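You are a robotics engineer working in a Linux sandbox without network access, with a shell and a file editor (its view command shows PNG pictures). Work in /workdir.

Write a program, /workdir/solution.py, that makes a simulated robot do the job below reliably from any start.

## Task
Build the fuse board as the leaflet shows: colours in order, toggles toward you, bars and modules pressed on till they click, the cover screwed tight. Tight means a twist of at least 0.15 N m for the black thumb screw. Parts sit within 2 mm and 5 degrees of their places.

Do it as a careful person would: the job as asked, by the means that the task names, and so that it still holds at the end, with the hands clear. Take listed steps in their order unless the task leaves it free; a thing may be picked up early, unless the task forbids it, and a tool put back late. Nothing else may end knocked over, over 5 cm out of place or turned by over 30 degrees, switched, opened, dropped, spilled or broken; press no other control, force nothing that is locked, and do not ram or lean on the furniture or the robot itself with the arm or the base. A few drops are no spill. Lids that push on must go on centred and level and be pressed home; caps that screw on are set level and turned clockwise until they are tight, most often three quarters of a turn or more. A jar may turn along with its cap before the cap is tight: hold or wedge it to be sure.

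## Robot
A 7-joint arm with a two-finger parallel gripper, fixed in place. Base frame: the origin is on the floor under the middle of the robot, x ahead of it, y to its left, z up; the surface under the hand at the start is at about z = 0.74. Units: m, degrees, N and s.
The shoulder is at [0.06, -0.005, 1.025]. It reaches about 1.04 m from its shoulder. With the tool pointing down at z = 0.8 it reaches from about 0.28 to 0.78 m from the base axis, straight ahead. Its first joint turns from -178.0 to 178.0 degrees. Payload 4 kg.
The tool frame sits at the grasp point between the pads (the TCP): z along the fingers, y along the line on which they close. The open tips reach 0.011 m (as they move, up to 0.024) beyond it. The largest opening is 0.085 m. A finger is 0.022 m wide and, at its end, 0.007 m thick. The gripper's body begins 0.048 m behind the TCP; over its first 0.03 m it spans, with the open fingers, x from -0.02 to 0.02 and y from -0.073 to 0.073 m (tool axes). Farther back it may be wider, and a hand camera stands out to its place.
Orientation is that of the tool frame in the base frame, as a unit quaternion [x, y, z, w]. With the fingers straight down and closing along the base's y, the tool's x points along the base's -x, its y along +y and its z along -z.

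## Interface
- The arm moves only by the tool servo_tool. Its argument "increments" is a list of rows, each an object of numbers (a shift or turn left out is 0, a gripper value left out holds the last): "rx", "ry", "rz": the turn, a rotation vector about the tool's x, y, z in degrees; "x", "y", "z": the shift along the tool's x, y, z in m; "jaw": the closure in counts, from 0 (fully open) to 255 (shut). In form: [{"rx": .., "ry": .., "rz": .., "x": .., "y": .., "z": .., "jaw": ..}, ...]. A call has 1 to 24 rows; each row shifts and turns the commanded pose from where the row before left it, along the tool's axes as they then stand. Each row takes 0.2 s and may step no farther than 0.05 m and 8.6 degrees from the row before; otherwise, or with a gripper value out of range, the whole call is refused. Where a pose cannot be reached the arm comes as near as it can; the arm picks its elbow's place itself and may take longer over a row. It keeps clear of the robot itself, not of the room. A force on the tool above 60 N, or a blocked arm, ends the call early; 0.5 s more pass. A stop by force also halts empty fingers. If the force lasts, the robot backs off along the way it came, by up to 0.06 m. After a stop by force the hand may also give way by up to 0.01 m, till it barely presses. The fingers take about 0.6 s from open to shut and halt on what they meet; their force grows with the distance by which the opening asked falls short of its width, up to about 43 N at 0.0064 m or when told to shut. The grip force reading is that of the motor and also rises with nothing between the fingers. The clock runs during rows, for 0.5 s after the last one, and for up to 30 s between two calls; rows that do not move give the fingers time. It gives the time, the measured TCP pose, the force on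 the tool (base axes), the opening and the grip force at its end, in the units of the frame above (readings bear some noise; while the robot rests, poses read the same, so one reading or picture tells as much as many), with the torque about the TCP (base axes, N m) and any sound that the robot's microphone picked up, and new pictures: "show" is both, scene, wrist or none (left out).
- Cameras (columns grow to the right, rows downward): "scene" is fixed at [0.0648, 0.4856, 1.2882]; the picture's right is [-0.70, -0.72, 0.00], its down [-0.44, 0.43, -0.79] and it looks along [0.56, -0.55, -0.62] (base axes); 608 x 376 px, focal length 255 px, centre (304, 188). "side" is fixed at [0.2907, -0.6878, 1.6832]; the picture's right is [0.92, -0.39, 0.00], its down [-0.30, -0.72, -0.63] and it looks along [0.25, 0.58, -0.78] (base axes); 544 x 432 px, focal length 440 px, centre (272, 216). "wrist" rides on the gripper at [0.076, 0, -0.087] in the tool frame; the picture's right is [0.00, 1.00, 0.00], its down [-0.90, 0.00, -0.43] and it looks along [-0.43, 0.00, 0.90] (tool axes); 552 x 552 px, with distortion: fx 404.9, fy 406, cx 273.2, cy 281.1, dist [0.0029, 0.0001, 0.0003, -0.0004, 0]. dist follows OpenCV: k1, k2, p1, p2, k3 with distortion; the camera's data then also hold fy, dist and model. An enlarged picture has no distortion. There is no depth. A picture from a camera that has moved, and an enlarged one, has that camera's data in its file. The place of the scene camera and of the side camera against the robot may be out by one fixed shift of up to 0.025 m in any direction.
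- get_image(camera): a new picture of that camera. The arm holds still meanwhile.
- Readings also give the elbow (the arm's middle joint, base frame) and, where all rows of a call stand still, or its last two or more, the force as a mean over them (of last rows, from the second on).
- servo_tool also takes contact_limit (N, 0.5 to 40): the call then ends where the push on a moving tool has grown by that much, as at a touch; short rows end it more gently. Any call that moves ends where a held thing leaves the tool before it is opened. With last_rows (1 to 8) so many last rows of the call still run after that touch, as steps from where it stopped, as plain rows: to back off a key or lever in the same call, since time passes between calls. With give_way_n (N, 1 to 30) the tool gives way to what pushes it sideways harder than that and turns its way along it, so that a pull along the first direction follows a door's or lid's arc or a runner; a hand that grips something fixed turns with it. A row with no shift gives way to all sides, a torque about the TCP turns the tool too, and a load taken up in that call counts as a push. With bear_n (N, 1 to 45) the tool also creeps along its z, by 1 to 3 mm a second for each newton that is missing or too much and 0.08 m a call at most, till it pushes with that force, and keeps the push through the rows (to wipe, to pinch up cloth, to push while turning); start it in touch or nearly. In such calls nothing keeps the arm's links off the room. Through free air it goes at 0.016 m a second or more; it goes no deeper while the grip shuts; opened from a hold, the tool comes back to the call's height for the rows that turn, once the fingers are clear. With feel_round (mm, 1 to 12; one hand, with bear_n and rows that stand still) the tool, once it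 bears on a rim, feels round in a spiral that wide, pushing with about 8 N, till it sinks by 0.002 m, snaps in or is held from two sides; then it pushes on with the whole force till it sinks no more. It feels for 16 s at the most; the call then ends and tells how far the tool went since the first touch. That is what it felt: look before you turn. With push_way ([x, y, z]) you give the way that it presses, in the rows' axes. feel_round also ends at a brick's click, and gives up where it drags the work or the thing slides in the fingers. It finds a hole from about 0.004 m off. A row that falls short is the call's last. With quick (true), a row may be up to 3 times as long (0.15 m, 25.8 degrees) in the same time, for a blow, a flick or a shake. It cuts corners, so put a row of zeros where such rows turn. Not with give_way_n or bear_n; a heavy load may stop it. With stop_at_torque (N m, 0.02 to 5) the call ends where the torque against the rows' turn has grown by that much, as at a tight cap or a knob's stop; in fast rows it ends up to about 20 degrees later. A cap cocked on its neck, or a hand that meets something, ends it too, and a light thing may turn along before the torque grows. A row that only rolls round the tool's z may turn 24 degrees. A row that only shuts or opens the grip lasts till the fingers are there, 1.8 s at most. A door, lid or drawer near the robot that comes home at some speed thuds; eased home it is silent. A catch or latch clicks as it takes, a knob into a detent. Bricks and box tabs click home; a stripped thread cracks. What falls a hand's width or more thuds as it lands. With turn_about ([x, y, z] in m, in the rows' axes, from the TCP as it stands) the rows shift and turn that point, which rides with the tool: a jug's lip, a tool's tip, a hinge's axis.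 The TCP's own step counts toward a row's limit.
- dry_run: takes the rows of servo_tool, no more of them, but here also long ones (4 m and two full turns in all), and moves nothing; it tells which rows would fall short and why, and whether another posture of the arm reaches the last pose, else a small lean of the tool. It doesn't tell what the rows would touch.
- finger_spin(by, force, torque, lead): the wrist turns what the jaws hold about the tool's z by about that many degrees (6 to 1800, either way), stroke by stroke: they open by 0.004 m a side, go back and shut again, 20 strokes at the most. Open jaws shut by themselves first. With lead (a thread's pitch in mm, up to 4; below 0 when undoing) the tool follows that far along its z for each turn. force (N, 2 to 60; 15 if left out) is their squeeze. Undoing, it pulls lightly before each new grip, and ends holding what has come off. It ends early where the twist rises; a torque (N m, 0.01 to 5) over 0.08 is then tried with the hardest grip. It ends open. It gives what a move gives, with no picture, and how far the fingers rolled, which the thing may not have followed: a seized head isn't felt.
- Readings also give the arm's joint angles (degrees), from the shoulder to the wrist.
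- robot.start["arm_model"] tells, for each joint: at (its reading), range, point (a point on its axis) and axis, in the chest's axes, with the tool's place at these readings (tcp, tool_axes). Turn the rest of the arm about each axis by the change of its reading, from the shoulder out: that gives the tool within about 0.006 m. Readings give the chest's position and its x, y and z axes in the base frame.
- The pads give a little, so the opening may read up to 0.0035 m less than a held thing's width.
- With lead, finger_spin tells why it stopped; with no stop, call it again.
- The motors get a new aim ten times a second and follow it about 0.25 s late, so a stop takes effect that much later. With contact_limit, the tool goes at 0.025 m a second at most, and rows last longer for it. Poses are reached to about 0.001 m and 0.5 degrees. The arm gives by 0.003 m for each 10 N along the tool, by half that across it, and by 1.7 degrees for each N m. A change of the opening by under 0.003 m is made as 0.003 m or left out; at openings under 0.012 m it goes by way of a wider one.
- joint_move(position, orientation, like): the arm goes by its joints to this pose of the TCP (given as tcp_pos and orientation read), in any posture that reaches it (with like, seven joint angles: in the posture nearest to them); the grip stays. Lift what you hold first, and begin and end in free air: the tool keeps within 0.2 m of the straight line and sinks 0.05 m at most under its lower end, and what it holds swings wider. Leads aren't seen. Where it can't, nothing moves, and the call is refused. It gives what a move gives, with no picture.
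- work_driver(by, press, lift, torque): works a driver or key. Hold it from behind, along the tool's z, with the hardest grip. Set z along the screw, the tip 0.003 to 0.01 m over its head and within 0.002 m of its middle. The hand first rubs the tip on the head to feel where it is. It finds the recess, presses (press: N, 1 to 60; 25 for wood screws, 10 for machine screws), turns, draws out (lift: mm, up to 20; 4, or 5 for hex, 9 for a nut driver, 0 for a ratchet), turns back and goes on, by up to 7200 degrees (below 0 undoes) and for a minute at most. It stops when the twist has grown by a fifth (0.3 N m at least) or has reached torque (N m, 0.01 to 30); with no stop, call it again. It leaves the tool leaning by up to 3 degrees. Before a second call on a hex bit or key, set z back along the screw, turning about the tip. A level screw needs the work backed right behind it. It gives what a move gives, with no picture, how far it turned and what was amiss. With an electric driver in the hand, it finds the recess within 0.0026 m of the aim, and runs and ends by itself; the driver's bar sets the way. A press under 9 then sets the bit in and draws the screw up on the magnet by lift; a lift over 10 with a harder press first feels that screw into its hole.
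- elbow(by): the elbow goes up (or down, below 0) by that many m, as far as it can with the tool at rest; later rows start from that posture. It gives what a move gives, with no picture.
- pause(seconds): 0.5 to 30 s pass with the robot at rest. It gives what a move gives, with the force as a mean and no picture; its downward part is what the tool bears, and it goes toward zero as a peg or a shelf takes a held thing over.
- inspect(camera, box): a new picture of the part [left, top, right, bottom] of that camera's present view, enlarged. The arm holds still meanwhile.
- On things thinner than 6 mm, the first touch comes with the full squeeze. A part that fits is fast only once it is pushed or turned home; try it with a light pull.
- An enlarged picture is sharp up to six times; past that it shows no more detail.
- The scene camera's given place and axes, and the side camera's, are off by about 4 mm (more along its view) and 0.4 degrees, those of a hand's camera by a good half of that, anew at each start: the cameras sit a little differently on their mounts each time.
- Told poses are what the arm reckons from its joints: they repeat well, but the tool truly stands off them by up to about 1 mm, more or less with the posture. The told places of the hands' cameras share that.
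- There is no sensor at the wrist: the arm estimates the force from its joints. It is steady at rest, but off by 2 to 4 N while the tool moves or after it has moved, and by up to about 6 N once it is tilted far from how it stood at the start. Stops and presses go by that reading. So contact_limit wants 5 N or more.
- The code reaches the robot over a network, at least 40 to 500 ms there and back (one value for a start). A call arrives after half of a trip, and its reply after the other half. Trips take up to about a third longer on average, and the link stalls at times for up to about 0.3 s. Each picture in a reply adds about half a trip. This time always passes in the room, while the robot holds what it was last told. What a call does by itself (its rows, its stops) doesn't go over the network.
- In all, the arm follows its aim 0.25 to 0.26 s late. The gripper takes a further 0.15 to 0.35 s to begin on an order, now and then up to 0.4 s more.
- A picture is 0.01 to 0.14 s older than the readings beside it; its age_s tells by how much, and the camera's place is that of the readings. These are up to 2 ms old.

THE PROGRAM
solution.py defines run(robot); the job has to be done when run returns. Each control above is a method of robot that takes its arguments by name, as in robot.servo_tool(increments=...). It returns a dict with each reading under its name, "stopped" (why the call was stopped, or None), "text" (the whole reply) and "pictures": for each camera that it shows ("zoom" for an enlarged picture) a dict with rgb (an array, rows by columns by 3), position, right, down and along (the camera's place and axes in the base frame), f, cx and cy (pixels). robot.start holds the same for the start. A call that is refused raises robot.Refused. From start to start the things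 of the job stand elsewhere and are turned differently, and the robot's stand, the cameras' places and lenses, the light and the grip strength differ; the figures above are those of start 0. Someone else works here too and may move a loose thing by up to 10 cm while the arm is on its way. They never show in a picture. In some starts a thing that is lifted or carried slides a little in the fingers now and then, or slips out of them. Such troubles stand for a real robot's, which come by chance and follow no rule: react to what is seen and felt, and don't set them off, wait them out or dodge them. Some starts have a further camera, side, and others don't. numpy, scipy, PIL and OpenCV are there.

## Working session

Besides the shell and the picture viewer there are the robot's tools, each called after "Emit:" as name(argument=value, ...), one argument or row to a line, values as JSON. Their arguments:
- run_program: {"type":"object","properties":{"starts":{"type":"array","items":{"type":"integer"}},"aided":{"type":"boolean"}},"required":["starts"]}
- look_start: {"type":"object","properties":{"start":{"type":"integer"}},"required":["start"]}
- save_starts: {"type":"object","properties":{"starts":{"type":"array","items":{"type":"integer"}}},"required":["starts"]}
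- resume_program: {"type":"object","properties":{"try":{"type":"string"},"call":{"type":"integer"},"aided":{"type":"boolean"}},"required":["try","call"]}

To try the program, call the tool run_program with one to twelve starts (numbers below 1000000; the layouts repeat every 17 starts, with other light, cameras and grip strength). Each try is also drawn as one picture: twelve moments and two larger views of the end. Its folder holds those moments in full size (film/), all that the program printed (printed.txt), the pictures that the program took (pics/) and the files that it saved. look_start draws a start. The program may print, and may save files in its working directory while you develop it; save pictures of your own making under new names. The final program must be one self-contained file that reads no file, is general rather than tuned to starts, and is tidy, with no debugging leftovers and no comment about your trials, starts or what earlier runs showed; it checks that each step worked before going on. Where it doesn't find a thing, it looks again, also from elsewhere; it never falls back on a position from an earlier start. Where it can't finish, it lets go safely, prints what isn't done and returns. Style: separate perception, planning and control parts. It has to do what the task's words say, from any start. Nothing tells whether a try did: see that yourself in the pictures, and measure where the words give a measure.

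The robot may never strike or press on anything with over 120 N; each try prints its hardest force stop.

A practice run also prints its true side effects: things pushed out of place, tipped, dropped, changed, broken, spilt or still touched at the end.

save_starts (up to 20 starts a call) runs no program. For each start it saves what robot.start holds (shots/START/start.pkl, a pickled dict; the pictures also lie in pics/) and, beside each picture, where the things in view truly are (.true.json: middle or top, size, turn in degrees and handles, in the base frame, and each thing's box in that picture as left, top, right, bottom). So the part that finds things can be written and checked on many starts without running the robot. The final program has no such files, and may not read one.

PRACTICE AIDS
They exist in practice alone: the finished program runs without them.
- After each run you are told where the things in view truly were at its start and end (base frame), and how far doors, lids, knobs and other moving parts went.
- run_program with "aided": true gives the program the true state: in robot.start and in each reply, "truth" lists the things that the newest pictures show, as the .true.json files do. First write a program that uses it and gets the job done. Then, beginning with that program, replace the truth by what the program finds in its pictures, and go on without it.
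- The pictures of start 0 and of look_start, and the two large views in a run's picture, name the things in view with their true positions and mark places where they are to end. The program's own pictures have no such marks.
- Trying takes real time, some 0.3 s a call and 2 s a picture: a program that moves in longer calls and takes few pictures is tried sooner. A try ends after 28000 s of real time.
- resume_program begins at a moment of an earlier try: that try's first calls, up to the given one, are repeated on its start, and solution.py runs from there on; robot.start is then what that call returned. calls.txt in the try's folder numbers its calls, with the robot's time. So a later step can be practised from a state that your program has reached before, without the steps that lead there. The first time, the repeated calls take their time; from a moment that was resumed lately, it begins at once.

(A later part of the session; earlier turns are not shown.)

```bash
cd /workdir; cat src/f_plan.py
```

```text
# ======================================================================================
# Planning: how things can be held
# ======================================================================================

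def pinches(kind):
    """Pairs of opposite faces to hold a thing by: the axis across them, their box in mm, and a cost."""
    half = kind.shape.corners[:, 0].max() / MM
    if kind in MODULES:
        return [(1, (half, 22.5, (42, 68)), 0), (0, (half, 22.5, (6, 68)), 0),
                (2, (half, (22.5, 39), (0, 42)), 0.6), (2, (half, (-39, -22.5), (0, 42)), 0.6)]
    if kind in BARS:
        return [(1, (20, 7, (1, 14)), 0), (1, (20, 3.65, (15, 21.6)), 0.3), (2, (16, 3, (0, 23.2)), 0.3),
                (0, (38.5, 3.65, (15, 21.6)), 0.3), (0, (42, 6.5, (0.5, 14.5)), 0.8)]
    return {BLANK: [(1, (half, 22.5, (42, 68)), 0), (0, (half, 22.5, (6, 68)), 0), (1, (half, 27, (6, 42)), 0.2),
                    (2, (half, 17, (6, 70)), 0.4)],
            ENTRY: [(0, (15, 7, (0, 25.7)), 0), (1, (15, 7, (0, 25.7)), 0), (2, (15, 7, (0, 25.7)), 0.2)],
            COMB: [(0, (15, 4.8, (7, 20)), 0), (1, (15, 4.8, (0, 20)), 0)],
            SCREW: [(0, (12.7, 4, (5.8, 15.7)), 0)],
            COVER: [(1, (40, (18, 32), (36.6, 52.6)), 0), (1, (50, (-84, -45.3), (14, 36.6)), 0.5)],
            CASE: [(1, (30, (RAIL_Y - 17.5, RAIL_Y + 17.5), (22, 30.5)), 0)]}[kind]


def rests(kind):
    """The turns in which a thing stays put on the mat."""
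    upright, on_faces, on_sides = [np.eye(3)], [turn(X, 90), turn(X, -90)], [turn(Y, 90), turn(Y, -90)]
    if kind in MODULES or kind is BLANK:
        return upright + on_sides
    if kind is ENTRY:
        return upright + on_faces + on_sides
    if kind is SCREW:
        return upright + [turn(X, 66), turn(X, 90)]
    return upright if kind in (COVER, CASE) else on_faces


class Grips:
    """Ways to hold a thing: tool poses in the thing's frame, the widths held, and how poor each is."""

    def __init__(self, frames, widths, costs):
        self.frames, self.widths, self.costs = np.asarray(frames), np.asarray(widths), np.asarray(costs)

    def __len__(self):
        return len(self.costs)

    def __getitem__(self, chosen):
        chosen = np.atleast_1d(chosen)
        return Grips(self.frames[chosen], self.widths[chosen], self.costs[chosen])


def pinch_grips(kind, axis, box, cost):
    """The grips on one pair of faces, from all round and at several depths."""
    ranges = np.array([(-r, r) if np.isscalar(r) else r for r in box], float) * MM
    width, across = ranges[axis, 1] - ranges[axis, 0], np.eye(3)[axis]
    ticks = [[low / 2 + high / 2] if k == axis else np.arange(low + MM / 2, high, MM)
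             for k, (low, high) in enumerate(ranges)]
    face = np.stack(np.meshgrid(*ticks), -1).reshape(-1, 3)
    centre, weight = face.mean(0), kind.shape.filling.mean(0)
    heavy = kind in (CASE, COVER)
    rows = []
    for angle in range(0, 360, 15):
        ahead = turn(across, angle) @ np.eye(3)[axis - 1]
        side = np.cross(across, ahead)
        depths, offsets = (face - centre) @ ahead, (face - centre) @ side
        for offset in np.array((0, 2.5, -2.5, 5, -5, 8, -8, 12, -12, 17, -17)) * MM:
            beside = abs(offsets - offset) < PAD_HALF_WIDTH
            if not beside.any():
                continue
            for tip in depths[beside].min() + np.array((4.5, 6, 8, 10, 12.5, 15.5, 19, 23, 28)) * MM:
                held = beside & (depths < tip)
                area = held.sum()
                if area < 14 or tip > depths[beside].max() + 6 * MM:
                    continue
                lever = weight - face[held].mean(0)
                lever = abs(lever @ side) * (4 if heavy else 1) + 0.3 * abs(lever @ ahead)
                poor = (cost + 3 * math.exp(-area / 40) + math.exp(-area / 200) + lever / 0.04
                        + 0.6 * (offsets[held].mean() - offset) ** 2 / PAD_HALF_WIDTH ** 2)
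                point = centre + offset * side + (tip - tip_reach(width)) * ahead
                rows += [(pose(point, np.c_[s * side, s * across, ahead]), round(width, 4), poor) for s in SIDES]
    return Grips(*zip(*rows))


@functools.lru_cache(maxsize=None)
def grips_of(kind):
    """All grips in which nothing of the hand but its pads touches the thing."""
    rows = []
    for pinch in pinches(kind):
        grips = pinch_grips(kind, *pinch)
        width = grips.widths[0]
        room = hand_boxes(width + 1.2 * MM).clearance(grips.frames, kind.shape.boxes, 2 * MM)
        grips = grips[room > 0.5 * MM]
        if kind.round:
            grips = grips[grips.costs < grips.costs.min() + 0.9]
        for twin in kind.symmetries[:12:2] if kind.round else [np.eye(4)]:
            rows += zip(twin @ grips.frames, grips.widths, grips.costs)
    return Grips(*zip(*rows))


# ======================================================================================
# Planning: routes through free air
# ======================================================================================

ARM_AXIS = np.array((0.06, 0.0, 0.0))
CAMERA_AWAY = np.diag([1.0, -1, -1])
TABLE_BOX = Boxes(np.array([(0.6, 0, TABLE_Z - 0.1)]), np.eye(3)[None], np.array([(1, 1.5, 0.1)]))
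CRUISE_Z = TABLE_Z + 0.115


def polar(tool):
    """A tool pose as bearing, radius, height, lean and roll; the roll's seam is where the wrist's is."""
    place = tool[:3, 3] - ARM_AXIS
    bearing = math.atan2(place[1], place[0])
    rotation = turn(Z, -math.degrees(bearing)) @ tool[:3, :3]
    swing = unit(np.cross(-Z, rotation[:, 2])) * math.radians(lean(tool))
    roll = CAMERA_AWAY @ Rotation.from_rotvec(-swing).as_matrix() @ rotation
    return np.r_[bearing, math.hypot(*place[:2]), place[2], swing[:2], math.atan2(roll[1, 0], roll[0, 0])]


def unpolar(values):
    values = np.atleast_2d(values)
    bearing = Rotation.from_rotvec(values[:, :1] * Z).as_matrix()
    tools = np.tile(np.eye(4), (len(values), 1, 1))
    tools[:, :3, :3] = (bearing @ Rotation.from_rotvec(np.c_[values[:, 3:5], np.zeros(len(values))]).as_matrix()
                        @ CAMERA_AWAY @ Rotation.from_rotvec(values[:, 5:] * Z).as_matrix())
    tools[:, :3, 3] = bearing[:, :, 0] * values[:, 1:2] + values[:, 2:3] * Z + ARM_AXIS
    return tools


def sweep(start, goal, shift, angle, eased=False):
    """Tool poses from one to the other, round the arm's axis, in steps of about this size at most."""
    first, change = polar(start), polar(goal) - polar(start)
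    length = np.linalg.norm(change[:3] * (max(first[1], first[1] + change[1]), 1, 1))
    turning = math.degrees(np.linalg.norm(change[3:5]) + abs(change[5] - change[0]) + 0.3 * abs(change[0]))
    count = max(1, math.ceil(max(length / shift, turning / angle)))
    steps = np.r_[0.35, 0.7, np.ones(count - 1), 0.6, 0.25] if eased else np.ones(count)
    return unpolar(first + np.outer(np.cumsum(steps) / steps.sum(), change))


def backed(tools, distance):
    return tools @ pose((0, 0, -distance))


class Hold:
    """A thing in the hand: its pose in the tool frame, the width held, and where it was taken from."""

    def __init__(self, thing, frame, width):
        self.thing, self.frame, self.width, self.origin = thing, frame, width, thing.frame

    @property
    def grip(self):
        return Grips([inverse(self.frame)], [self.width], [0.0])

    @property
    def boxes(self):
        return self.thing.shape.boxes.at(self.frame)

    @property
    def pivot(self):
        """The middle of what lies between the pads."""
        points = carry(self.frame, self.thing.shape.filling)
        points = points[(abs(points[:, 0]) < PAD_HALF_WIDTH) & (points[:, 2] < tip_reach(self.width))]
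        return points.mean(0) * (1, 0, 1) if len(points) else tip_reach(self.width) * Z


def laden_boxes(opening, hold):
    return hand_boxes(round(opening, 3)) + (hold.boxes if hold else Boxes.none())


class Router:
    """Finds ways on which the hand, and what it holds, keeps clear of all known things."""

    def __init__(self, arm, scene):
        self.arm, self.scene = arm, scene

    def obstacles(self, *left_out):
        return self.scene.obstacles(*left_out) + TABLE_BOX

    def via(self, tool, height, radius):
        """The pose above a tool pose, drawn in to a radius and as far as the arm's reach asks."""
        values = np.tile(polar(tool), (12, 1))
        values[:, 2] = max(height, tool[2, 3])
        values[:, 1] = min(radius, values[0, 1]) - 0.012 * np.arange(12)
        tools = unpolar(values)
        return tools[np.isfinite(self.arm.strain(tools)).argmax()]

    def route(self, start, goal, opening, hold=None, low=False):
        """The corners of a clear way, or None. Long ways keep above all things, unless `low`."""
        boxes = laden_boxes(opening, hold)
        obstacles = self.obstacles(hold and hold.thing)
        ends = boxes.clearance([start, goal], obstacles)
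        least_bend = min(6, *self.arm.bend(np.array([start, goal]))) - 3
        far = np.linalg.norm(start[:2, 3] - goal[:2, 3]) > 0.1 and not low
        hanging = max(tool[2, 3] - boxes.at(tool).lowest() for tool in (start, goal))
        base = max(start[2, 3], goal[2, 3], CRUISE_Z + hanging if far else 0)
        direct = [[goal]] if not far or min(start[2, 3], goal[2, 3]) > CRUISE_Z + hanging else []
        detours = ([self.via(tool, base + lift, drawn_in)
                    for tool, drawn_in in ((start, 1), (start, radius), (goal, radius), (goal, 1))] + [goal]
                   for lift in (0, 0.015, 0.03, 0.05, 0.08, 0.12, 0.17) for radius in (1, 0.55, 0.44, 0.38, 0.32))
        for way in itertools.chain(direct, detours):
            corners = [start]
            for corner in way:
                if not np.allclose(corner, corners[-1], atol=3e-4):
                    corners.append(corner)
            if len(corners) == 1:
                return [goal]
            tools = np.concatenate([sweep(a, b, 0.008, 3) for a, b in zip(corners, corners[1:])])
            offsets = tools[:, None] - np.array([start, goal])
            aside = (np.linalg.norm(offsets[..., :2, 3], axis=2)
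                     + 0.07 * np.linalg.norm(offsets[..., :3, :3], axis=(2, 3)))
            wanted = np.minimum((ends - 1.5 * MM + 0.1 * aside).min(1), 0.012)
            under_way = np.linalg.norm(offsets[..., :3, 3], axis=2).min(1) > 0.03
            if (boxes.clearance(tools, obstacles) >= wanted).all() and self._in_reach(tools[under_way], least_bend):
                return corners[1:]
        return None

    def _in_reach(self, tools, least_bend):
        if not len(tools):
            return True
        return self.arm.bend(tools).min() > least_bend and np.isfinite(self.arm.strain(tools[::3])).mean() > 0.8

    def viewpoints(self, thing, mount, hold, start, count, before=()):
        """Tool poses from which the camera sees a thing well, from sides that differ."""
        middle, distance = thing.middle, 0.165 + 0.8 * thing.shape.radius
        tools, sides = [], []
        for slant, azimuth in [(0, 0)] + list(itertools.product((18, 33, 48), range(0, 360, 30))):
            side = turn(Z, azimuth) @ turn(Y, slant) @ Z
            swing = turn(turn(Z, azimuth) @ Y, slant) @ turn(Z, heading(middle))
            for roll in (0, 45, -45, 90, -90, 125, -125):
                camera = pose(middle + distance * side, swing @ turn(Z, roll) @ np.c_[-Y, -X, -Z] @ turn(X, -7))
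                tools.append(camera @ inverse(mount))
                sides.append(side)
        tools, sides = np.array(tools), np.array(sides)
        costs = self.arm.strain(tools) + (lean(tools) / 60) ** 2
        usable = np.isfinite(costs) & (lean(tools) < 68)
        tools, sides, costs = tools[usable], sides[usable], costs[usable]
        room = laden_boxes(FULL_OPENING, hold).clearance(tools, self.obstacles(hold and hold.thing), 0.03)
        costs[room < 0.022] = np.inf
        probes = carry(thing.frame, thing.shape.filling[:40])
        for side in np.unique(sides, axis=0):
            costs[(sides == side).all(1)] += 4 * self.scene.hidden(middle + distance * side, probes, thing).mean()
        chosen, taken = [], [unit(eye - middle) for eye in before]
        values = np.array([polar(tool) for tool in tools]).reshape(-1, 6)
        while len(chosen) < count and np.isfinite(costs).any():
            travel = abs(values - polar(chosen[-1] if chosen else start)) @ (0.5, 1, 1, 0.15, 0.15, 0.35)
            alike = sum(np.exp(-(np.degrees(np.arccos(np.clip(sides @ side, -1, 1))) / 38) ** 2) for side in taken)
            k = (costs + travel + 3 * alike + 0.8 * (sides[:, 2] > 0.9)).argmin()
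            chosen.append(tools[k])
            taken.append(sides[k])
            costs[k] = np.inf
        return chosen


# ======================================================================================
# Planning: from where a thing lies to its seat, by way of the mat if it has to be turned
# ======================================================================================

REGRASP_COST = 2.5
MOST_LEAN = 63
LEAST_GAP = 2.5 * MM
ASKEW = (0, 6, -6, 12, -12, 20, -20, 35, -35, 60, -60, 90, -90)


def opened(width, gap_per_side):
    return round(min(width + 2 * gap_per_side, FULL_OPENING), 4)


def crowding(room):
    """The cost of passing something this closely."""
    return np.where(room > 0.4 * MM, 1.5 * np.exp(-room / (1.5 * MM)), np.inf)


class Planner:
    """Chooses grips, and places to set things down."""

    def __init__(self, router):
        self.router, self.arm, self.scene = router, router.arm, router.scene

    def hand_costs(self, frame, grips, obstacles, rise=0.03):
        """What each grip costs on a thing at this pose, where the hand comes or goes along its own
        axis, and rises or sinks with the thing."""
        tools = frame @ grips.frames
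        costs = np.where(lean(tools) < MOST_LEAN, 0.7 * (lean(tools) / 45) ** 2, np.inf)
        live = np.flatnonzero(np.isfinite(costs))
        costs[live] += np.maximum(self.arm.strain(tools[live]), self.arm.strain(raised(tools[live], 0.02)))
        for width in np.unique(grips.widths):
            room = np.full(len(grips), 0.008)
            wide = opened(width, LEAST_GAP)
            for opening, poses in [(width, tools), (wide, tools),
                                   (wide, backed(tools, 0.012)), (wide, backed(tools, 0.035)),
                                   (width, raised(tools, rise / 2)), (width, raised(tools, rise))]:
                live = np.flatnonzero(np.isfinite(costs) & (grips.widths == width) & (room > 0))
                room[live] = np.minimum(room[live], hand_boxes(opening).clearance(poses[live], obstacles, 0.008))
            costs += np.where(grips.widths == width, crowding(room), 0)
        return costs

    def seat_costs(self, thing, grips, seat):
        """For each grip, the cost of seating the thing with it, and which twin of the seat suits it."""
        twins, obstacles = seat.base.frame @ np.array(seat.twins()), self.router.obstacles(thing)
        costs = np.array([self.hand_costs(twin, grips, obstacles) for twin in twins])
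        costs += seat.upright * (lean(twins[0] @ grips.frames) / 45) ** 2
        return costs.min(0), costs.argmin(0)

    def stands(self, kind):
        """Seats in which a thing that cannot stand by itself may wait to be taken another way."""
        tray = self.scene.module_tray
        return [comb_stand(tray)] if kind is COMB and tray.frame is not None else []

    def rest_costs(self, thing, grips):
        """For each way to rest on the bare mat, and then for each stand, the cost of each grip."""
        rows = []
        for rotation in rests(thing.kind):
            tools = lying(thing.kind, rotation, (0.5, 0)) @ grips.frames
            room = np.zeros(len(grips))
            for width in np.unique(grips.widths):
                live = (grips.widths == width) & (lean(tools) < MOST_LEAN)
                room[live] = np.minimum(*(hand_boxes(opening).clearance(tools[live], TABLE_BOX, 0.008)
                                          for opening in (width, opened(width, LEAST_GAP))))
            rows.append(crowding(room - 0.5 * MM) + 0.7 * (lean(tools) / 45) ** 2 + 2 * (lean(tools) > 50))
        return np.array(rows + [self.seat_costs(thing, grips, stand)[0] for stand in self.stands(thing.kind)])

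    def outlook(self, thing, seat):
        """The cost of getting to the seat: from each rest by each grip, and from each grip in the hand."""
        grips = grips_of(thing.kind)
        seating, resting = self.seat_costs(thing, grips, seat)[0], self.rest_costs(thing, grips)
        from_hand = seating
        for _ in range(4):
            from_rest = grips.costs + resting + from_hand
            from_hand = np.minimum(seating, (resting + REGRASP_COST + from_rest.min(1)[:, None]).min(0))
        return from_rest, from_hand

    def choose_grip(self, thing, onward, shunned=()):
        """The grip whose own cost and `onward` cost are least, or None. Tool poses that have failed are shunned."""
        grips = grips_of(thing.kind)
        costs = grips.costs + onward
        live = np.flatnonzero(np.isfinite(costs))
        costs[live] += self.hand_costs(thing.frame, grips[live], self.router.obstacles(thing))
        tools = thing.frame @ grips.frames
        for tool in shunned:
            alike = np.einsum("nij,ij->n", tools[:, :3, :3], tool[:3, :3]) > 2.96
            costs += 1.5 * (alike & (np.linalg.norm(tools[:, :3, 3] - tool[:3, 3], axis=1) < 0.03))
        return grips[costs.argmin()] if np.isfinite(costs).any() else None

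    def blocker(self, thing, seat):
        """A loose part that is in the way of all routes of a thing to its seat, or None."""
        places = [thing.middle] + [stand.frame[:3, 3] for stand in self.stands(thing.kind) + [seat]]
        distances = {part: np.linalg.norm(part.middle - places, axis=1).min() for part in self.scene.loose(thing)}
        frames = {part: part.frame for part in sorted(distances, key=distances.get)[:4] if distances[part] < 0.2}
        try:
            for part in frames:
                part.frame = None
                if self.choose_grip(thing, self.outlook(thing, seat)[1]) is not None:
                    return part
        finally:
            for part, frame in frames.items():
                part.frame = frame
        return None

    def widest(self, tool, width, thing):
        """How far the fingers may open round a thing without coming near others."""
        tools, obstacles = [backed(tool, distance) for distance in (0, 0.012, 0.035)], self.router.obstacles(thing)
        openings = [opened(width, gap_mm * MM) for gap_mm in (LEAST_GAP / MM, 4, 6, 8)]
        rooms = [hand_boxes(opening).clearance(tools, obstacles, 3 * MM).min() for opening in openings]
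        return max(opening for opening, room in zip(openings, rooms) if room >= rooms[0] - 0.2 * MM)

    def fingertips_on(self, thing):
        """The tool pose in which the shut fingers stand upright on top of a thing, or None."""
        top = thing.shape.corners[:, 2].max() + tip_reach(0)
        asides, yaws = np.array(list(itertools.product(range(-6, 7, 3), range(0, 360, 30)))).T
        frames = [pose((0, aside * MM, top), turn(Z, yaw) @ CAMERA_AWAY) for aside, yaw in zip(asides, yaws)]
        touches = Grips(frames, np.zeros(len(frames)), abs(asides) / 6)
        costs = touches.costs + self.hand_costs(thing.frame, touches, self.router.obstacles(thing))
        return thing.frame @ frames[costs.argmin()] if np.isfinite(costs).any() else None

    def destination(self, hold, seat, from_rest):
        """Where to take a held thing: a seat and the pose on its base, or None and a pose on the mat."""
        thing, turns = hold.thing, rests(hold.thing.kind)
        costs = np.r_[self.rest_costs(thing, hold.grip)[:, 0] + REGRASP_COST + from_rest.min(1) + 0.5,
                      self.seat_costs(thing, hold.grip, seat)[0]]
        for k in np.argsort(costs)[:np.isfinite(costs).sum()]:
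            if k >= len(turns):
                chosen = (self.stands(thing.kind) + [seat])[k - len(turns)]
                return chosen, chosen.twins()[self.seat_costs(thing, hold.grip, chosen)[1][0]]
            frame = self.rest_place(hold, turns[k], from_rest[k])
            if frame is not None:
                return None, frame
        return None, self.any_rest(hold)

    def any_rest(self, hold):
        """A place on the mat for a held thing, at worst where it was taken from."""
        thing, turns = hold.thing, rests(hold.thing.kind)
        if thing.kind is CASE:
            free = CASE.shape.outline.clearance(levelled(thing.frame), self.scene.obstacles(thing))[0] > 2 * MM
            return levelled(thing.frame) if free else hold.origin
        if carry(hold.origin, thing.shape.hull)[:, 2].min() < TABLE_Z + 3 * MM:
            turns = turns + [hold.origin[:3, :3]]
        places = (self.rest_place(hold, rotation) for rotation in turns)
        return next((frame for frame in places if frame is not None), hold.origin)

    def rest_place(self, hold, rotation, onward=None):
        """A free place and heading at which to set a thing down, so that it can be taken up again."""
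        kind, obstacles = hold.thing.kind, self.router.obstacles(hold.thing)
        spots = area_grid(0.04, ((0.32, 0.70), (-0.52, 0.53))).reshape(-1, 3)
        spots = spots[self.scene.table.holds(spots[:, :2], 0.6 * kind.shape.radius + 0.04)]
        post = Boxes(np.array([(0, 0, 0.06)]), np.eye(3)[None], np.array([(0.001, 0.001, 0.058)]))
        things = self.scene.obstacles(hold.thing)
        free = post.clearance([pose(spot) for spot in spots], things, 0.3) - 0.6 * kind.shape.radius
        spot_costs = 2 * np.exp(-free / 0.04) + 1.5 * np.linalg.norm(spots[:, :2] - (0.46, 0), axis=1)
        best = np.argsort(spot_costs)[:24]
        frames = np.array([lying(kind, turn(Z, yaw) @ rotation, spots[k]) for k in best for yaw in range(0, 360, 20)])
        costs = np.repeat(spot_costs[best], 18)
        costs[kind.shape.outline.clearance(frames, things) < 0.012] = np.inf
        following = [] if onward is None else [grips_of(kind)[onward.argmin()]]
        for grip in [hold.grip] + following:
            each = Grips(frames @ grip.frames[0], np.repeat(grip.widths, len(frames)), costs)
            turned_round = Grips(each.frames @ turned(Z, 180), each.widths, costs)
            options = [each] if grip not in following else [each, turned_round]
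            costs = costs + np.min([self.hand_costs(np.eye(4), option, obstacles) for option in options], axis=0)
        return frames[costs.argmin()] if np.isfinite(costs).any() else None

    def case_place(self):
        """The pose in which the case faces the robot best within easy reach; None if it stands as well now."""
        case = self.scene.case
        spots = area_grid(0.01, ((0.42, 0.62), (-0.25, 0.15))).reshape(-1, 3)
        spots = spots[self.scene.table.holds(spots[:, :2], 0.11)]
        rotations = [turn(Z, -90 + askew) for askew in ASKEW]
        frames = np.array([pose(spot, rotation) for rotation in rotations for spot in spots])
        room = case.shape.outline.clearance(frames, self.scene.obstacles(case), 0.03)
        frames, room = np.r_[[case.frame], frames[room > 6 * MM]], np.r_[0.03, room[room > 6 * MM]]
        loose = sum(np.exp(-case.shape.outline.clearance(frames, part.shape.outline.at(part.frame), 0.12) / 0.025)
                    for part in self.scene.loose())
        askew = np.degrees(np.arccos(np.clip(frames[:, 0, 1], -1, 1)))
        costs = (((frames[:, 0, 3] - 0.52) / 0.06) ** 2 + (frames[:, 1, 3] / 0.3) ** 2 + askew / 8
                 + 4 * np.exp(-room / 0.006) + 2 * loose)
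        costs[0] += 20 * (angle_between(case.frame[:3, 2], Z) > 1.5)
        return frames[costs.argmin()] if costs.min() < costs[0] - 1.2 else None

    def stroke(self, screw, axis, height):
        """How to turn a screw that stands so high over home: the tool pose, and the rolls free from it."""
        rolls, obstacles, strokes = np.arange(-240, 241, 4), self.router.obstacles(screw), []
        for depth in (10 * MM, 6.5 * MM):
            tool = axis @ pose((0, 0, KNOB_TOP + height - depth + tip_reach(KNOB_WIDTH)), CAMERA_AWAY)
            tools = np.array([tool @ turned(Z, roll) for roll in rolls])
            wrist = np.degrees(polar(tool)[5]) + rolls
            free = ((hand_boxes(opened(KNOB_WIDTH, 3.5 * MM)).clearance(tools, obstacles) > 0.8 * MM)
                    & (abs(wrist) < 125) & np.isfinite(self.arm.strain(tools)))
            runs = ndimage.label(free)[0]
            strokes += [(tool, rolls[runs == run].min(), rolls[runs == run].max()) for run in range(1, runs.max() + 1)]
        return max(strokes, key=lambda stroke: stroke[2] - stroke[1], default=None)


def lying(kind, rotation, spot):
    """The pose of a thing turned so, with its middle over a spot of the mat and touching it."""
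    place = np.r_[spot[:2], TABLE_Z] - rotation @ kind.shape.middle * (1, 1, 0)
    return pose(place - Z * (kind.shape.hull @ rotation[2]).min(), rotation)
```

```bash
cd /workdir; cat src/g_control.py; sed -n 1,290p src/h_job.py
```

```text
# ======================================================================================
# Control: the hand and its camera
# ======================================================================================

JAW_STEP = 0.334 * MM
MOST_ROWS = 24
ROW_KEYS = ("x", "y", "z", "rx", "ry", "rz")


class Setback(Exception):
    """Something did not go as planned; the step may be tried again."""


class Refusal(Setback):
    """The robot would not make a move."""


class Surprise(Setback):
    """Things are not where they were thought to be; the hand may keep what it holds while plans are made afresh."""


class Hand:
    """Moves the tool by poses, and keeps the latest readings."""

    def __init__(self, robot):
        self.robot, self.hold, self.clicks = robot, None, 0
        self._note(robot.start)
        self.aim = self.tool

    def _note(self, reply):
        self.tool = pose(reply["tcp_pos"], Rotation.from_quat(reply["orientation"]).as_matrix())
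        self.opening, self.stopped = reply["gripper_width"], reply.get("stopped")
        self.joints, self.push = reply["joint angles"], reply["wrist_force"][2]
        heard = str(reply.get("heard"))
        self.clicks += ("snap" in heard or "click" in heard) - ("pop" in heard)
        if self.hold:
            self.hold.thing.frame = self.tool @ self.hold.frame

    @property
    def wound_up(self):
        """Whether the wrist is bent back or turned so far that it will soon meet its ends."""
        return self.joints[5] < 0 or abs(self.joints[4]) > 135

    def _call(self, control, **arguments):
        try:
            self._note(control(**arguments))
        except self.robot.Refused as refusal:
            self.aim = self.tool
            raise Refusal(f"the robot refused a move ({refusal})") from refusal
        if self.stopped:
            self.aim = self.tool
        if self.hold and self.opening < self.hold.width - 5.5 * MM:
            self.hold.thing.lose()
            self.hold = None
            raise Setback("it slipped out of the fingers")
        return not self.stopped

    def servo(self, tools, opening=None, **options):
        """Steps through commanded poses; False if the arm was stopped. What is held stays held."""
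        for first in range(0, len(tools), MOST_ROWS):
            rows = []
            for tool in tools[first:first + MOST_ROWS]:
                step = twist(inverse(self.aim) @ tool)
                rows.append(dict(zip(ROW_KEYS, np.r_[step[:3], np.degrees(step[3:])].tolist())))
                self.aim = tool
            if opening is not None and self.hold is None:
                rows[0]["jaw"] = int(np.clip(round((FULL_OPENING - opening) / JAW_STEP), 0, 255))
            if not self._call(self.robot.servo_tool, increments=rows, **options):
                return False
        return True

    def anchor(self):
        """In free air the commanded pose is close to the measured one; True if it was thought to be."""
        distance, angle = gap(self.aim, self.tool)
        if distance > 2 * MM or angle > 1:
            self.aim = self.tool
        return self.aim is not self.tool

    def line(self, goal, step=0.015, **options):
        """Goes straight to a commanded pose."""
        start = self.aim
        change = twist(inverse(start) @ goal)
        count = math.ceil(max(np.linalg.norm(change[:3]) / step, np.linalg.norm(change[3:]) / 0.1, 1e-3))
        return self.servo([start @ untwist(change * (k + 1) / count) for k in range(count)], **options)

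    def lower(self, distance, limit, step=0.004):
        """Goes down until something pushes back; True if nothing did."""
        return self.line(raised(self.aim, -distance), step, contact_limit=limit)

    def bear(self, force, rows=8, **options):
        """Pushes straight down with a force."""
        self.servo([self.aim] * rows, bear_n=force, push_way=(-self.tool[2, :3]).tolist(), **options)
        self.aim = self.tool

    def nudge_down(self, force):
        """Pushes down in small steps up to a force, but not on after a click or once the fingers slide."""
        height, clicks = self.tool[2, 3], self.clicks
        for _ in range(9):
            moved = self.servo([raised(self.aim, -2 * MM)])
            if not moved or self.push > force or self.clicks > clicks or height - self.tool[2, 3] > 1.8 * MM:
                break
        self.aim = self.tool

    def steer(self, goal, way, stages, limit=8.0, point=(0, 0, 0)):
        """Goes along a direction to a goal in stages. Each takes out some of the error that the last one
        left at a point of the tool."""
        left = way * (way @ (self.tool - goal)[:3, 3])
        mark, shift, swing = self.aim, np.zeros(3), np.zeros(3)
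        for k in range(1, stages + 1):
            shift += 0.6 * (carry(mark, point) - carry(self.tool, point))
            swing += 0.3 * twist(inverse(self.tool) @ mark)[3:]
            mark = pose(left * (1 - k / stages)) @ goal
            if not self.line(pose(shift) @ mark @ untwist(np.r_[0, 0, 0, swing]), 0.004, contact_limit=limit):
                return False
        return True

    def follow(self, corners, opening=None, pace=1.0):
        """Travels by way of the corners of a route; False if it did not get to the last one."""
        starts = [self.aim] + corners[:-1]
        tools = np.concatenate([sweep(a, b, 0.034 * pace, 7.5 * pace, eased=True) for a, b in zip(starts, corners)])
        if not self.servo(tools, opening):
            return False
        if not self.anchor() and gap(self.tool, corners[-1])[0] < 0.02:
            self.line(corners[-1], 0.008)
            self.anchor()
        distance, angle = gap(self.tool, corners[-1])
        return distance < 4 * MM and angle < 2.5

    def jump(self, goal, joints):
        """Goes by the joints, which also sets the arm's posture; False if the robot found no way."""
        self.aim = goal
        with contextlib.suppress(Refusal):
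            return self._call(self.robot.joint_move, position=goal[:3, 3].tolist(), like=joints.tolist(),
                              orientation=Rotation.from_matrix(goal[:3, :3]).as_quat().tolist())
        return False

    def roll(self, angle, **options):
        """Turns about the tool's axis."""
        count = max(1, math.ceil(abs(angle) / 23))
        return self.servo([self.aim @ turned(Z, angle * (k + 1) / count) for k in range(count)], **options)

    def twist_tight(self, angle, torque):
        """Turns what is between the fingers by an angle at most; True if it held against the torque."""
        self._call(self.robot.finger_spin, by=float(angle), force=20, torque=torque, lead=THREAD_PITCH / MM)
        self.aim = self.tool
        return "torque asked" in str(self.stopped)

    def set_opening(self, opening):
        self.servo([self.aim], opening)


class Camera:
    """Takes enlarged pictures with the hand's camera, and corrects its told place."""

    def __init__(self, hand):
        self.hand, self.correction, self.gains = hand, np.eye(4), 1.0
        self.lens = hand.robot.start["pictures"]["wrist"]
        self.told_mount, self.mounts = inverse(hand.tool) @ self.told(self.lens), []

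    @staticmethod
    def told(data):
        left, _, right = np.linalg.svd(np.c_[data["right"], data["down"], data["along"]])
        return pose(data["position"], left @ right)

    @property
    def mount(self):
        return self.told_mount @ self.correction

    def snap(self, target=None, radius=None):
        """A picture of the whole view, or of so much of it as shows a sphere round the target."""
        size = len(self.lens["rgb"])
        middle, half = np.full(2, size / 2), size // 2
        if target is not None:
            local = carry(inverse(self.hand.tool @ self.mount), target)
            middle = local[:2] / max(local[2], 0.02) * self.lens["f"] + (self.lens["cx"], self.lens["cy"])
            half = int(np.clip(radius / max(local[2], 0.02) * self.lens["f"], size / 10, size // 2))
        left, top = (int(value) for value in np.clip(middle - half, 0, size - 2 * half))
        box = [left, top, left + 2 * half, top + 2 * half]
        data = self.hand.robot.inspect(camera="wrist", box=box)["pictures"]["zoom"]
        told = self.told(data)
        self.mounts.append(twist(inverse(self.hand.tool) @ told))
        self.told_mount = untwist(np.median(self.mounts[:15], 0))
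        centre, tool = (data["cx"] - 0.5, data["cy"] - 0.5), told @ inverse(self.told_mount)
        return Picture(np.ascontiguousarray(data["rgb"]), told @ self.correction, data["f"], centre, tool,
                       self.hand.opening, self.gains)


# ======================================================================================
# Control: going, looking and handling
# ======================================================================================

STAND_OFF = 0.035


class Worker:
    """Looks for things, takes them up and sets them down."""

    def __init__(self, robot):
        self.hand, self.arm, self.scene = Hand(robot), Arm(robot.start), Scene()
        self.camera, self.router = Camera(self.hand), Router(self.arm, self.scene)
        self.planner = Planner(self.router)
        self.sweeps = 0

    # ---- going

    def travel(self, goal, opening=None, tolerance=0.0):
        """Goes by a clear way; if the arm falls short, it takes up a fresh posture and tries once more."""
        hand = self.hand
        heavy = bool(hand.hold) and hand.hold.thing.kind is CASE
        pace = 0.5 if heavy else 1.0
        if hand.wound_up and not heavy:
            self.stretch(goal)
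        for last in (heavy, True):
            corners = self.router.route(hand.aim, goal, max(hand.opening, opening or 0), hand.hold, low=heavy)
            if corners and (hand.follow(corners, opening, pace) or gap(hand.tool, goal)[0] < tolerance):
                return
            if last or (corners and hand.stopped):
                raise Setback((hand.stopped or "the arm fell short") if corners else "there is no clear way")
            self.stretch(goal)

    def stretch(self, toward):
        """Rises well clear of everything, and brings the arm into its easiest posture there.

        A wound-up wrist may have to get there by way of a pose in which it is nearly straight."""
        self.withdraw()
        bearing, *_, roll = polar(toward)
        roll = np.clip(roll, -1.6, 1.6)
        rest, straight = unpolar([(bearing, 0.42, 1.06, 0, 0, roll), (bearing, 0.6, 1.06, 0, -0.8, roll)])
        self.hand.follow([self.router.via(self.hand.aim, 1.0, 0.55)])
        for tool in (rest, straight, rest):
            if self.hand.jump(tool, self.arm.postures(tool)[0][0]) and tool is rest:
                return
        self.hand.follow([rest])

    def withdraw(self):
        """Rises until the hand, and what it holds, is above all things on the table; the case stays low."""
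        hand = self.hand
        rise = CRUISE_Z - laden_boxes(FULL_OPENING, hand.hold).at(hand.aim).lowest()
        if rise > 0 and not (hand.hold and hand.hold.thing.kind is CASE):
            first = raised(hand.aim, min(rise, 0.02))
            hand.follow([first, self.router.via(first, hand.aim[2, 3] + rise + MM, 1)])
        hand.anchor()

    def overhead(self, bearing, radius, height, slant):
        """The tool pose that has the camera at this place, looking down and outward by the slant."""
        swing = turn(Z, bearing)
        camera = pose(swing @ (radius, 0, height) + ARM_AXIS, swing @ turn(Y, -slant) @ np.c_[-Y, -X, -Z])
        return camera @ inverse(self.camera.mount)

    # ---- looking

    def sweep_table(self):
        """Pictures of the whole table, taken from other places each time."""
        hand = self.hand
        side = 1 if hand.tool[1, 3] > 0 else -1
        aside, inward = ((0, 0), (11, 0.05), (-11, 0.1))[self.sweeps % 3]
        self.sweeps += 1
        stations = ([(side * bearing + aside, 0.44 - inward / 2, 1.17, 3) for bearing in (45, 22, 0, -22, -45)]
                    + [(side * bearing + aside, 0.69 - inward, 1.15, 150 * inward) for bearing in (-42, -21, 0, 21, 42)]
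                    + [(aside, 0.56, 1.17, 26)])
        first = self.overhead(*stations[0])
        hand.jump(first, self.arm.postures(first)[0][0])
        pictures = []
        for station in stations:
            hand.follow([self.overhead(*station)], FULL_OPENING)
            pictures.append(self.camera.snap())
        return pictures

    def survey(self):
        """Gets to know the camera and the table, and takes stock of what is on it."""
        camera, scene = self.camera, self.scene
        pictures = self.sweep_table()
        camera.gains = colour_gains(pictures)
        self.calibrate()
        pictures = [Picture(p.rgb, p.frame @ camera.correction, p.focal, p.centre, p.tool, p.opening, camera.gains)
                    for p in pictures]
        grid, bare = mat_map(pictures[:-1])
        scene.table = Table(grid[bare][:, :2])
        scene.take_stock(pictures)
        for last in (False, False, True):
            for thing in scene.loose():
                if thing.doubt >= GRAVE_DOUBT and not scene.is_nested(thing):
                    pictures += self.verify(thing)
            if last or not scene.missing(scene.things):
                break
            pictures += self.sweep_table() if self.sweeps < 2 else []
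            scene.review(pictures, SEARCH_AREA)

    def verify(self, thing):
        """Takes a closer look at a doubtful find; returns the pictures if they disprove it."""
        pictures = []
        try:
            self.examine(thing, 2, pictures)
        except Setback:
            self.get_clear()
        return pictures if thing.frame is None else []

    def calibrate(self):
        """Finds the camera's true place from the finger pads."""
        for bearing in (0, 25, -25):
            self.hand.follow(list(unpolar([math.radians(bearing), 0.36, 0.95, 0, 0, 0])), 0.045)
            self.hand.set_opening(0.045)
            correction = camera_correction(self.camera.snap(carry(self.hand.tool, (0, 0, 0.005)), 0.04))
            if correction is not None:
                self.camera.correction = correction
                return

    def look_at(self, thing, count, before=()):
        """Close pictures of a thing from sides that differ, also from those of earlier pictures."""
        pictures, eyes = [], [picture.eye for picture in before]
        for tool in self.router.viewpoints(thing, self.camera.mount, self.hand.hold, self.hand.aim, count, eyes):
            self.travel(tool, FULL_OPENING, tolerance=0.03)
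            pictures.append(self.camera.snap(thing.middle, thing.shape.radius + 0.018))
        return pictures

    def look_for(self, thing):
        """Looks round where a thing was last seen, and then over the whole table."""
        if thing.last_seen is not None:
            spot, pictures = Thing(SPOT, pose((*thing.last_seen[:2], TABLE_Z))), []
            thing.last_seen = None
            for reach in (0.14, 0.24):
                pictures += self.look_at(spot, 3, pictures)
                self.scene.review(pictures, around(spot.middle, reach))
                if any(t.kind is thing.kind and t.seat is None for t in self.scene.others()):
                    return
        self.stretch(self.hand.aim)
        self.scene.review(self.sweep_table(), SEARCH_AREA)

    def find(self, thing):
        """Makes sure that a large thing's place is known."""
        if thing.frame is None:
            self.look_for(thing)
            if thing.frame is None:
                raise Setback(f"the {thing.kind.name} is not to be seen")
            self.examine(thing, 3)
        return thing

    def examine(self, thing, count=2, pictures=None):
        """Finds a thing's pose from close pictures, with more of them if in doubt; returns the pictures."""
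        pictures = [] if pictures is None else pictures
        for more in (count, 2):
            pictures += self.look_at(thing, more, pictures)
            fit = self.scene.refine(thing, pictures)
            if fit is not None:
                as_thought = thing.kind.gap(fit.frame, thing.frame)[1] < 15
                thing.frame, thing.doubt = fit.frame, 0.9 * MM
                if plausible(fit, 0.55 if as_thought else 0.7):
                    break
        if fit is None:
            thing.lose()
            raise Setback("it is not where it was")
        self.scene.touch_up(pictures, thing)
        return pictures

    def check_hold(self, radius=0.0):
        """Finds how the held thing sits in the fingers now; returns the picture."""
        hold = self.hand.hold
        thing, before = hold.thing, hold.frame
        picture = self.camera.snap(thing.middle, max(thing.shape.radius + 0.012, radius))
        fit = self.scene.in_hand(hold, picture)
        if fit is None:
            raise Setback("it does not sit in the fingers as it should")
        thing.frame = fit.as_seen_in(picture)
        hold.frame = inverse(picture.tool) @ thing.frame
        distance, angle = gap(inverse(before), inverse(hold.frame))
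        if distance > 3.5 * MM or angle > 6:
            raise Surprise("it slid in the fingers")
        return picture

    # ---- handling

    def last_look(self, thing):
        """From just above a thing: its pose as seen from there, or None if it does not seem to be there."""
        picture = self.camera.snap(thing.middle, thing.shape.radius + 0.012)
        views = self.scene.views([picture], thing)
        fit = Fit(thing.kind, thing.frame, views, UNMOVED, pose(thing.middle), (2.5, 1.5, 0.8, 0.5))
        return None if fit.sight > 0.15 and (fit.support < 0.38 or fit.agreement < 0.3) else fit.as_seen_in(picture)

    def pick(self, thing, grip):
        """Takes a thing by a grip, and lifts it a little."""
        hand, frame, width = self.hand, grip.frames[0], grip.widths[0]
        opening = self.planner.widest(thing.frame @ frame, width, thing)
        self.travel(backed(thing.frame @ frame, STAND_OFF), opening)
        seen = self.last_look(thing)
        if seen is None:
            before = thing.frame
            self.withdraw()
            self.examine(thing)
            if gap(before, thing.frame, thing.shape.middle)[0] > 2 * MM or thing.kind.gap(before, thing.frame)[1] > 4:
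                raise Setback("it has been moved")
            seen = before
            self.travel(backed(seen @ frame, STAND_OFF), opening)
        tool = seen @ frame
        there = self.scoop(tool) if opening - width < 3 * MM else self.reach(tool)
        if there:
            hand.set_opening(max(width - 8 * MM, 0))
        if not there or not -4 * MM < hand.opening - width < 2.5 * MM:
            self.back_off(opening)
            raise Setback("the fingers did not get hold of it")
        between_pads = twist(inverse(hand.tool) @ tool) * (1, 0, 1, 0, 1, 0)
        hand.hold = Hold(thing, untwist(between_pads) @ inverse(frame), width)
        if thing.kind is CASE:
            hand.line(raised(hand.aim, 0.012), 0.006)
        elif not hand.line(raised(hand.aim, 0.03), 0.005, contact_limit=20):
            self.let_go()
            raise Setback("it is caught on something")

    def reach(self, tool):
        """Brings the open fingers down round a thing; False if something kept them from it."""
        hand, way = self.hand, tool[:3, 2]
        hand.line(backed(tool, 0.026), 0.005, contact_limit=12)
        return hand.steer(tool, way, 2) or gap(hand.tool, tool)[0] < 2 * MM or hand.steer(tool, way, 1, 10)

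    def scoop(self, tool):
        """Gets the fingers round a thing that barely fits: one finger goes down beside it and pushes it along."""
        hand = self.hand
        pivot = pose((0, FULL_OPENING / 2, tip_reach(FULL_OPENING)))

        def canted(aside, angle):
            return tool @ pose((0, aside, 0)) @ pivot @ turned(X, angle) @ inverse(pivot)

        beside = canted(3 * MM, 10)
        hand.line(backed(beside, 0.025), 0.005)
        if not hand.steer(beside, beside[:3, 2], 2) and gap(hand.tool, beside)[0] > 2.5 * MM:
            return False
        offset = hand.aim @ inverse(beside)
        steps = [(1, 10), (-1, 10), (-2.5, 10), (-3, 8), (-3.5, 6), (-4, 4), (-4.5, 2), (-5, 0)]
        hand.servo([offset @ canted(aside * MM, angle) for aside, angle in steps], contact_limit=10)
        return gap(hand.tool, tool)[1] < 3.5

    def put_down(self, frame, check=True):
        """Lowers the held thing to a pose until it touches, and lets go."""
        hand, hold = self.hand, self.hand.hold
        height = 0.012 if hold.thing.kind is CASE else 0.03
        self.travel(raised(frame @ inverse(hold.frame), height))
        if check:
            self.check_hold()
        tool = frame @ inverse(hold.frame)
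        if hand.line(raised(tool, 4 * MM), 0.004, contact_limit=10):
            hand.lower(0.011, 6, 0.8 * MM)
        if check and hand.tool[2, 3] - tool[2, 3] > 6 * MM:
            self.scene.strays.append(Thing(hold.thing.kind, frame))
            raise Setback("something is in the way")
        self.let_go()

    def let_go(self):
        hand, hold = self.hand, self.hand.hold
        hand.hold = None
        self.back_off(self.planner.widest(hand.tool, hold.width, hold.thing))

    def back_off(self, opening):
        self.hand.set_opening(opening)
        self.hand.line(backed(self.hand.aim, STAND_OFF), 0.01)
        self.hand.anchor()
        self.withdraw()

    def get_clear(self):
        """After a setback: sets down what is held, and brings the hand into free air."""
        hand = self.hand
        for _ in range(3):
                self.withdraw()
                if hand.hold:
                    self.put_down(self.planner.any_rest(hand.hold), check=False)
                return
            if hand.hold:
                hand.lower(hand.hold.thing.boxes.lowest() - TABLE_Z + 5 * MM, 6)
                self.let_go()


# ======================================================================================
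# The job
# ======================================================================================
```

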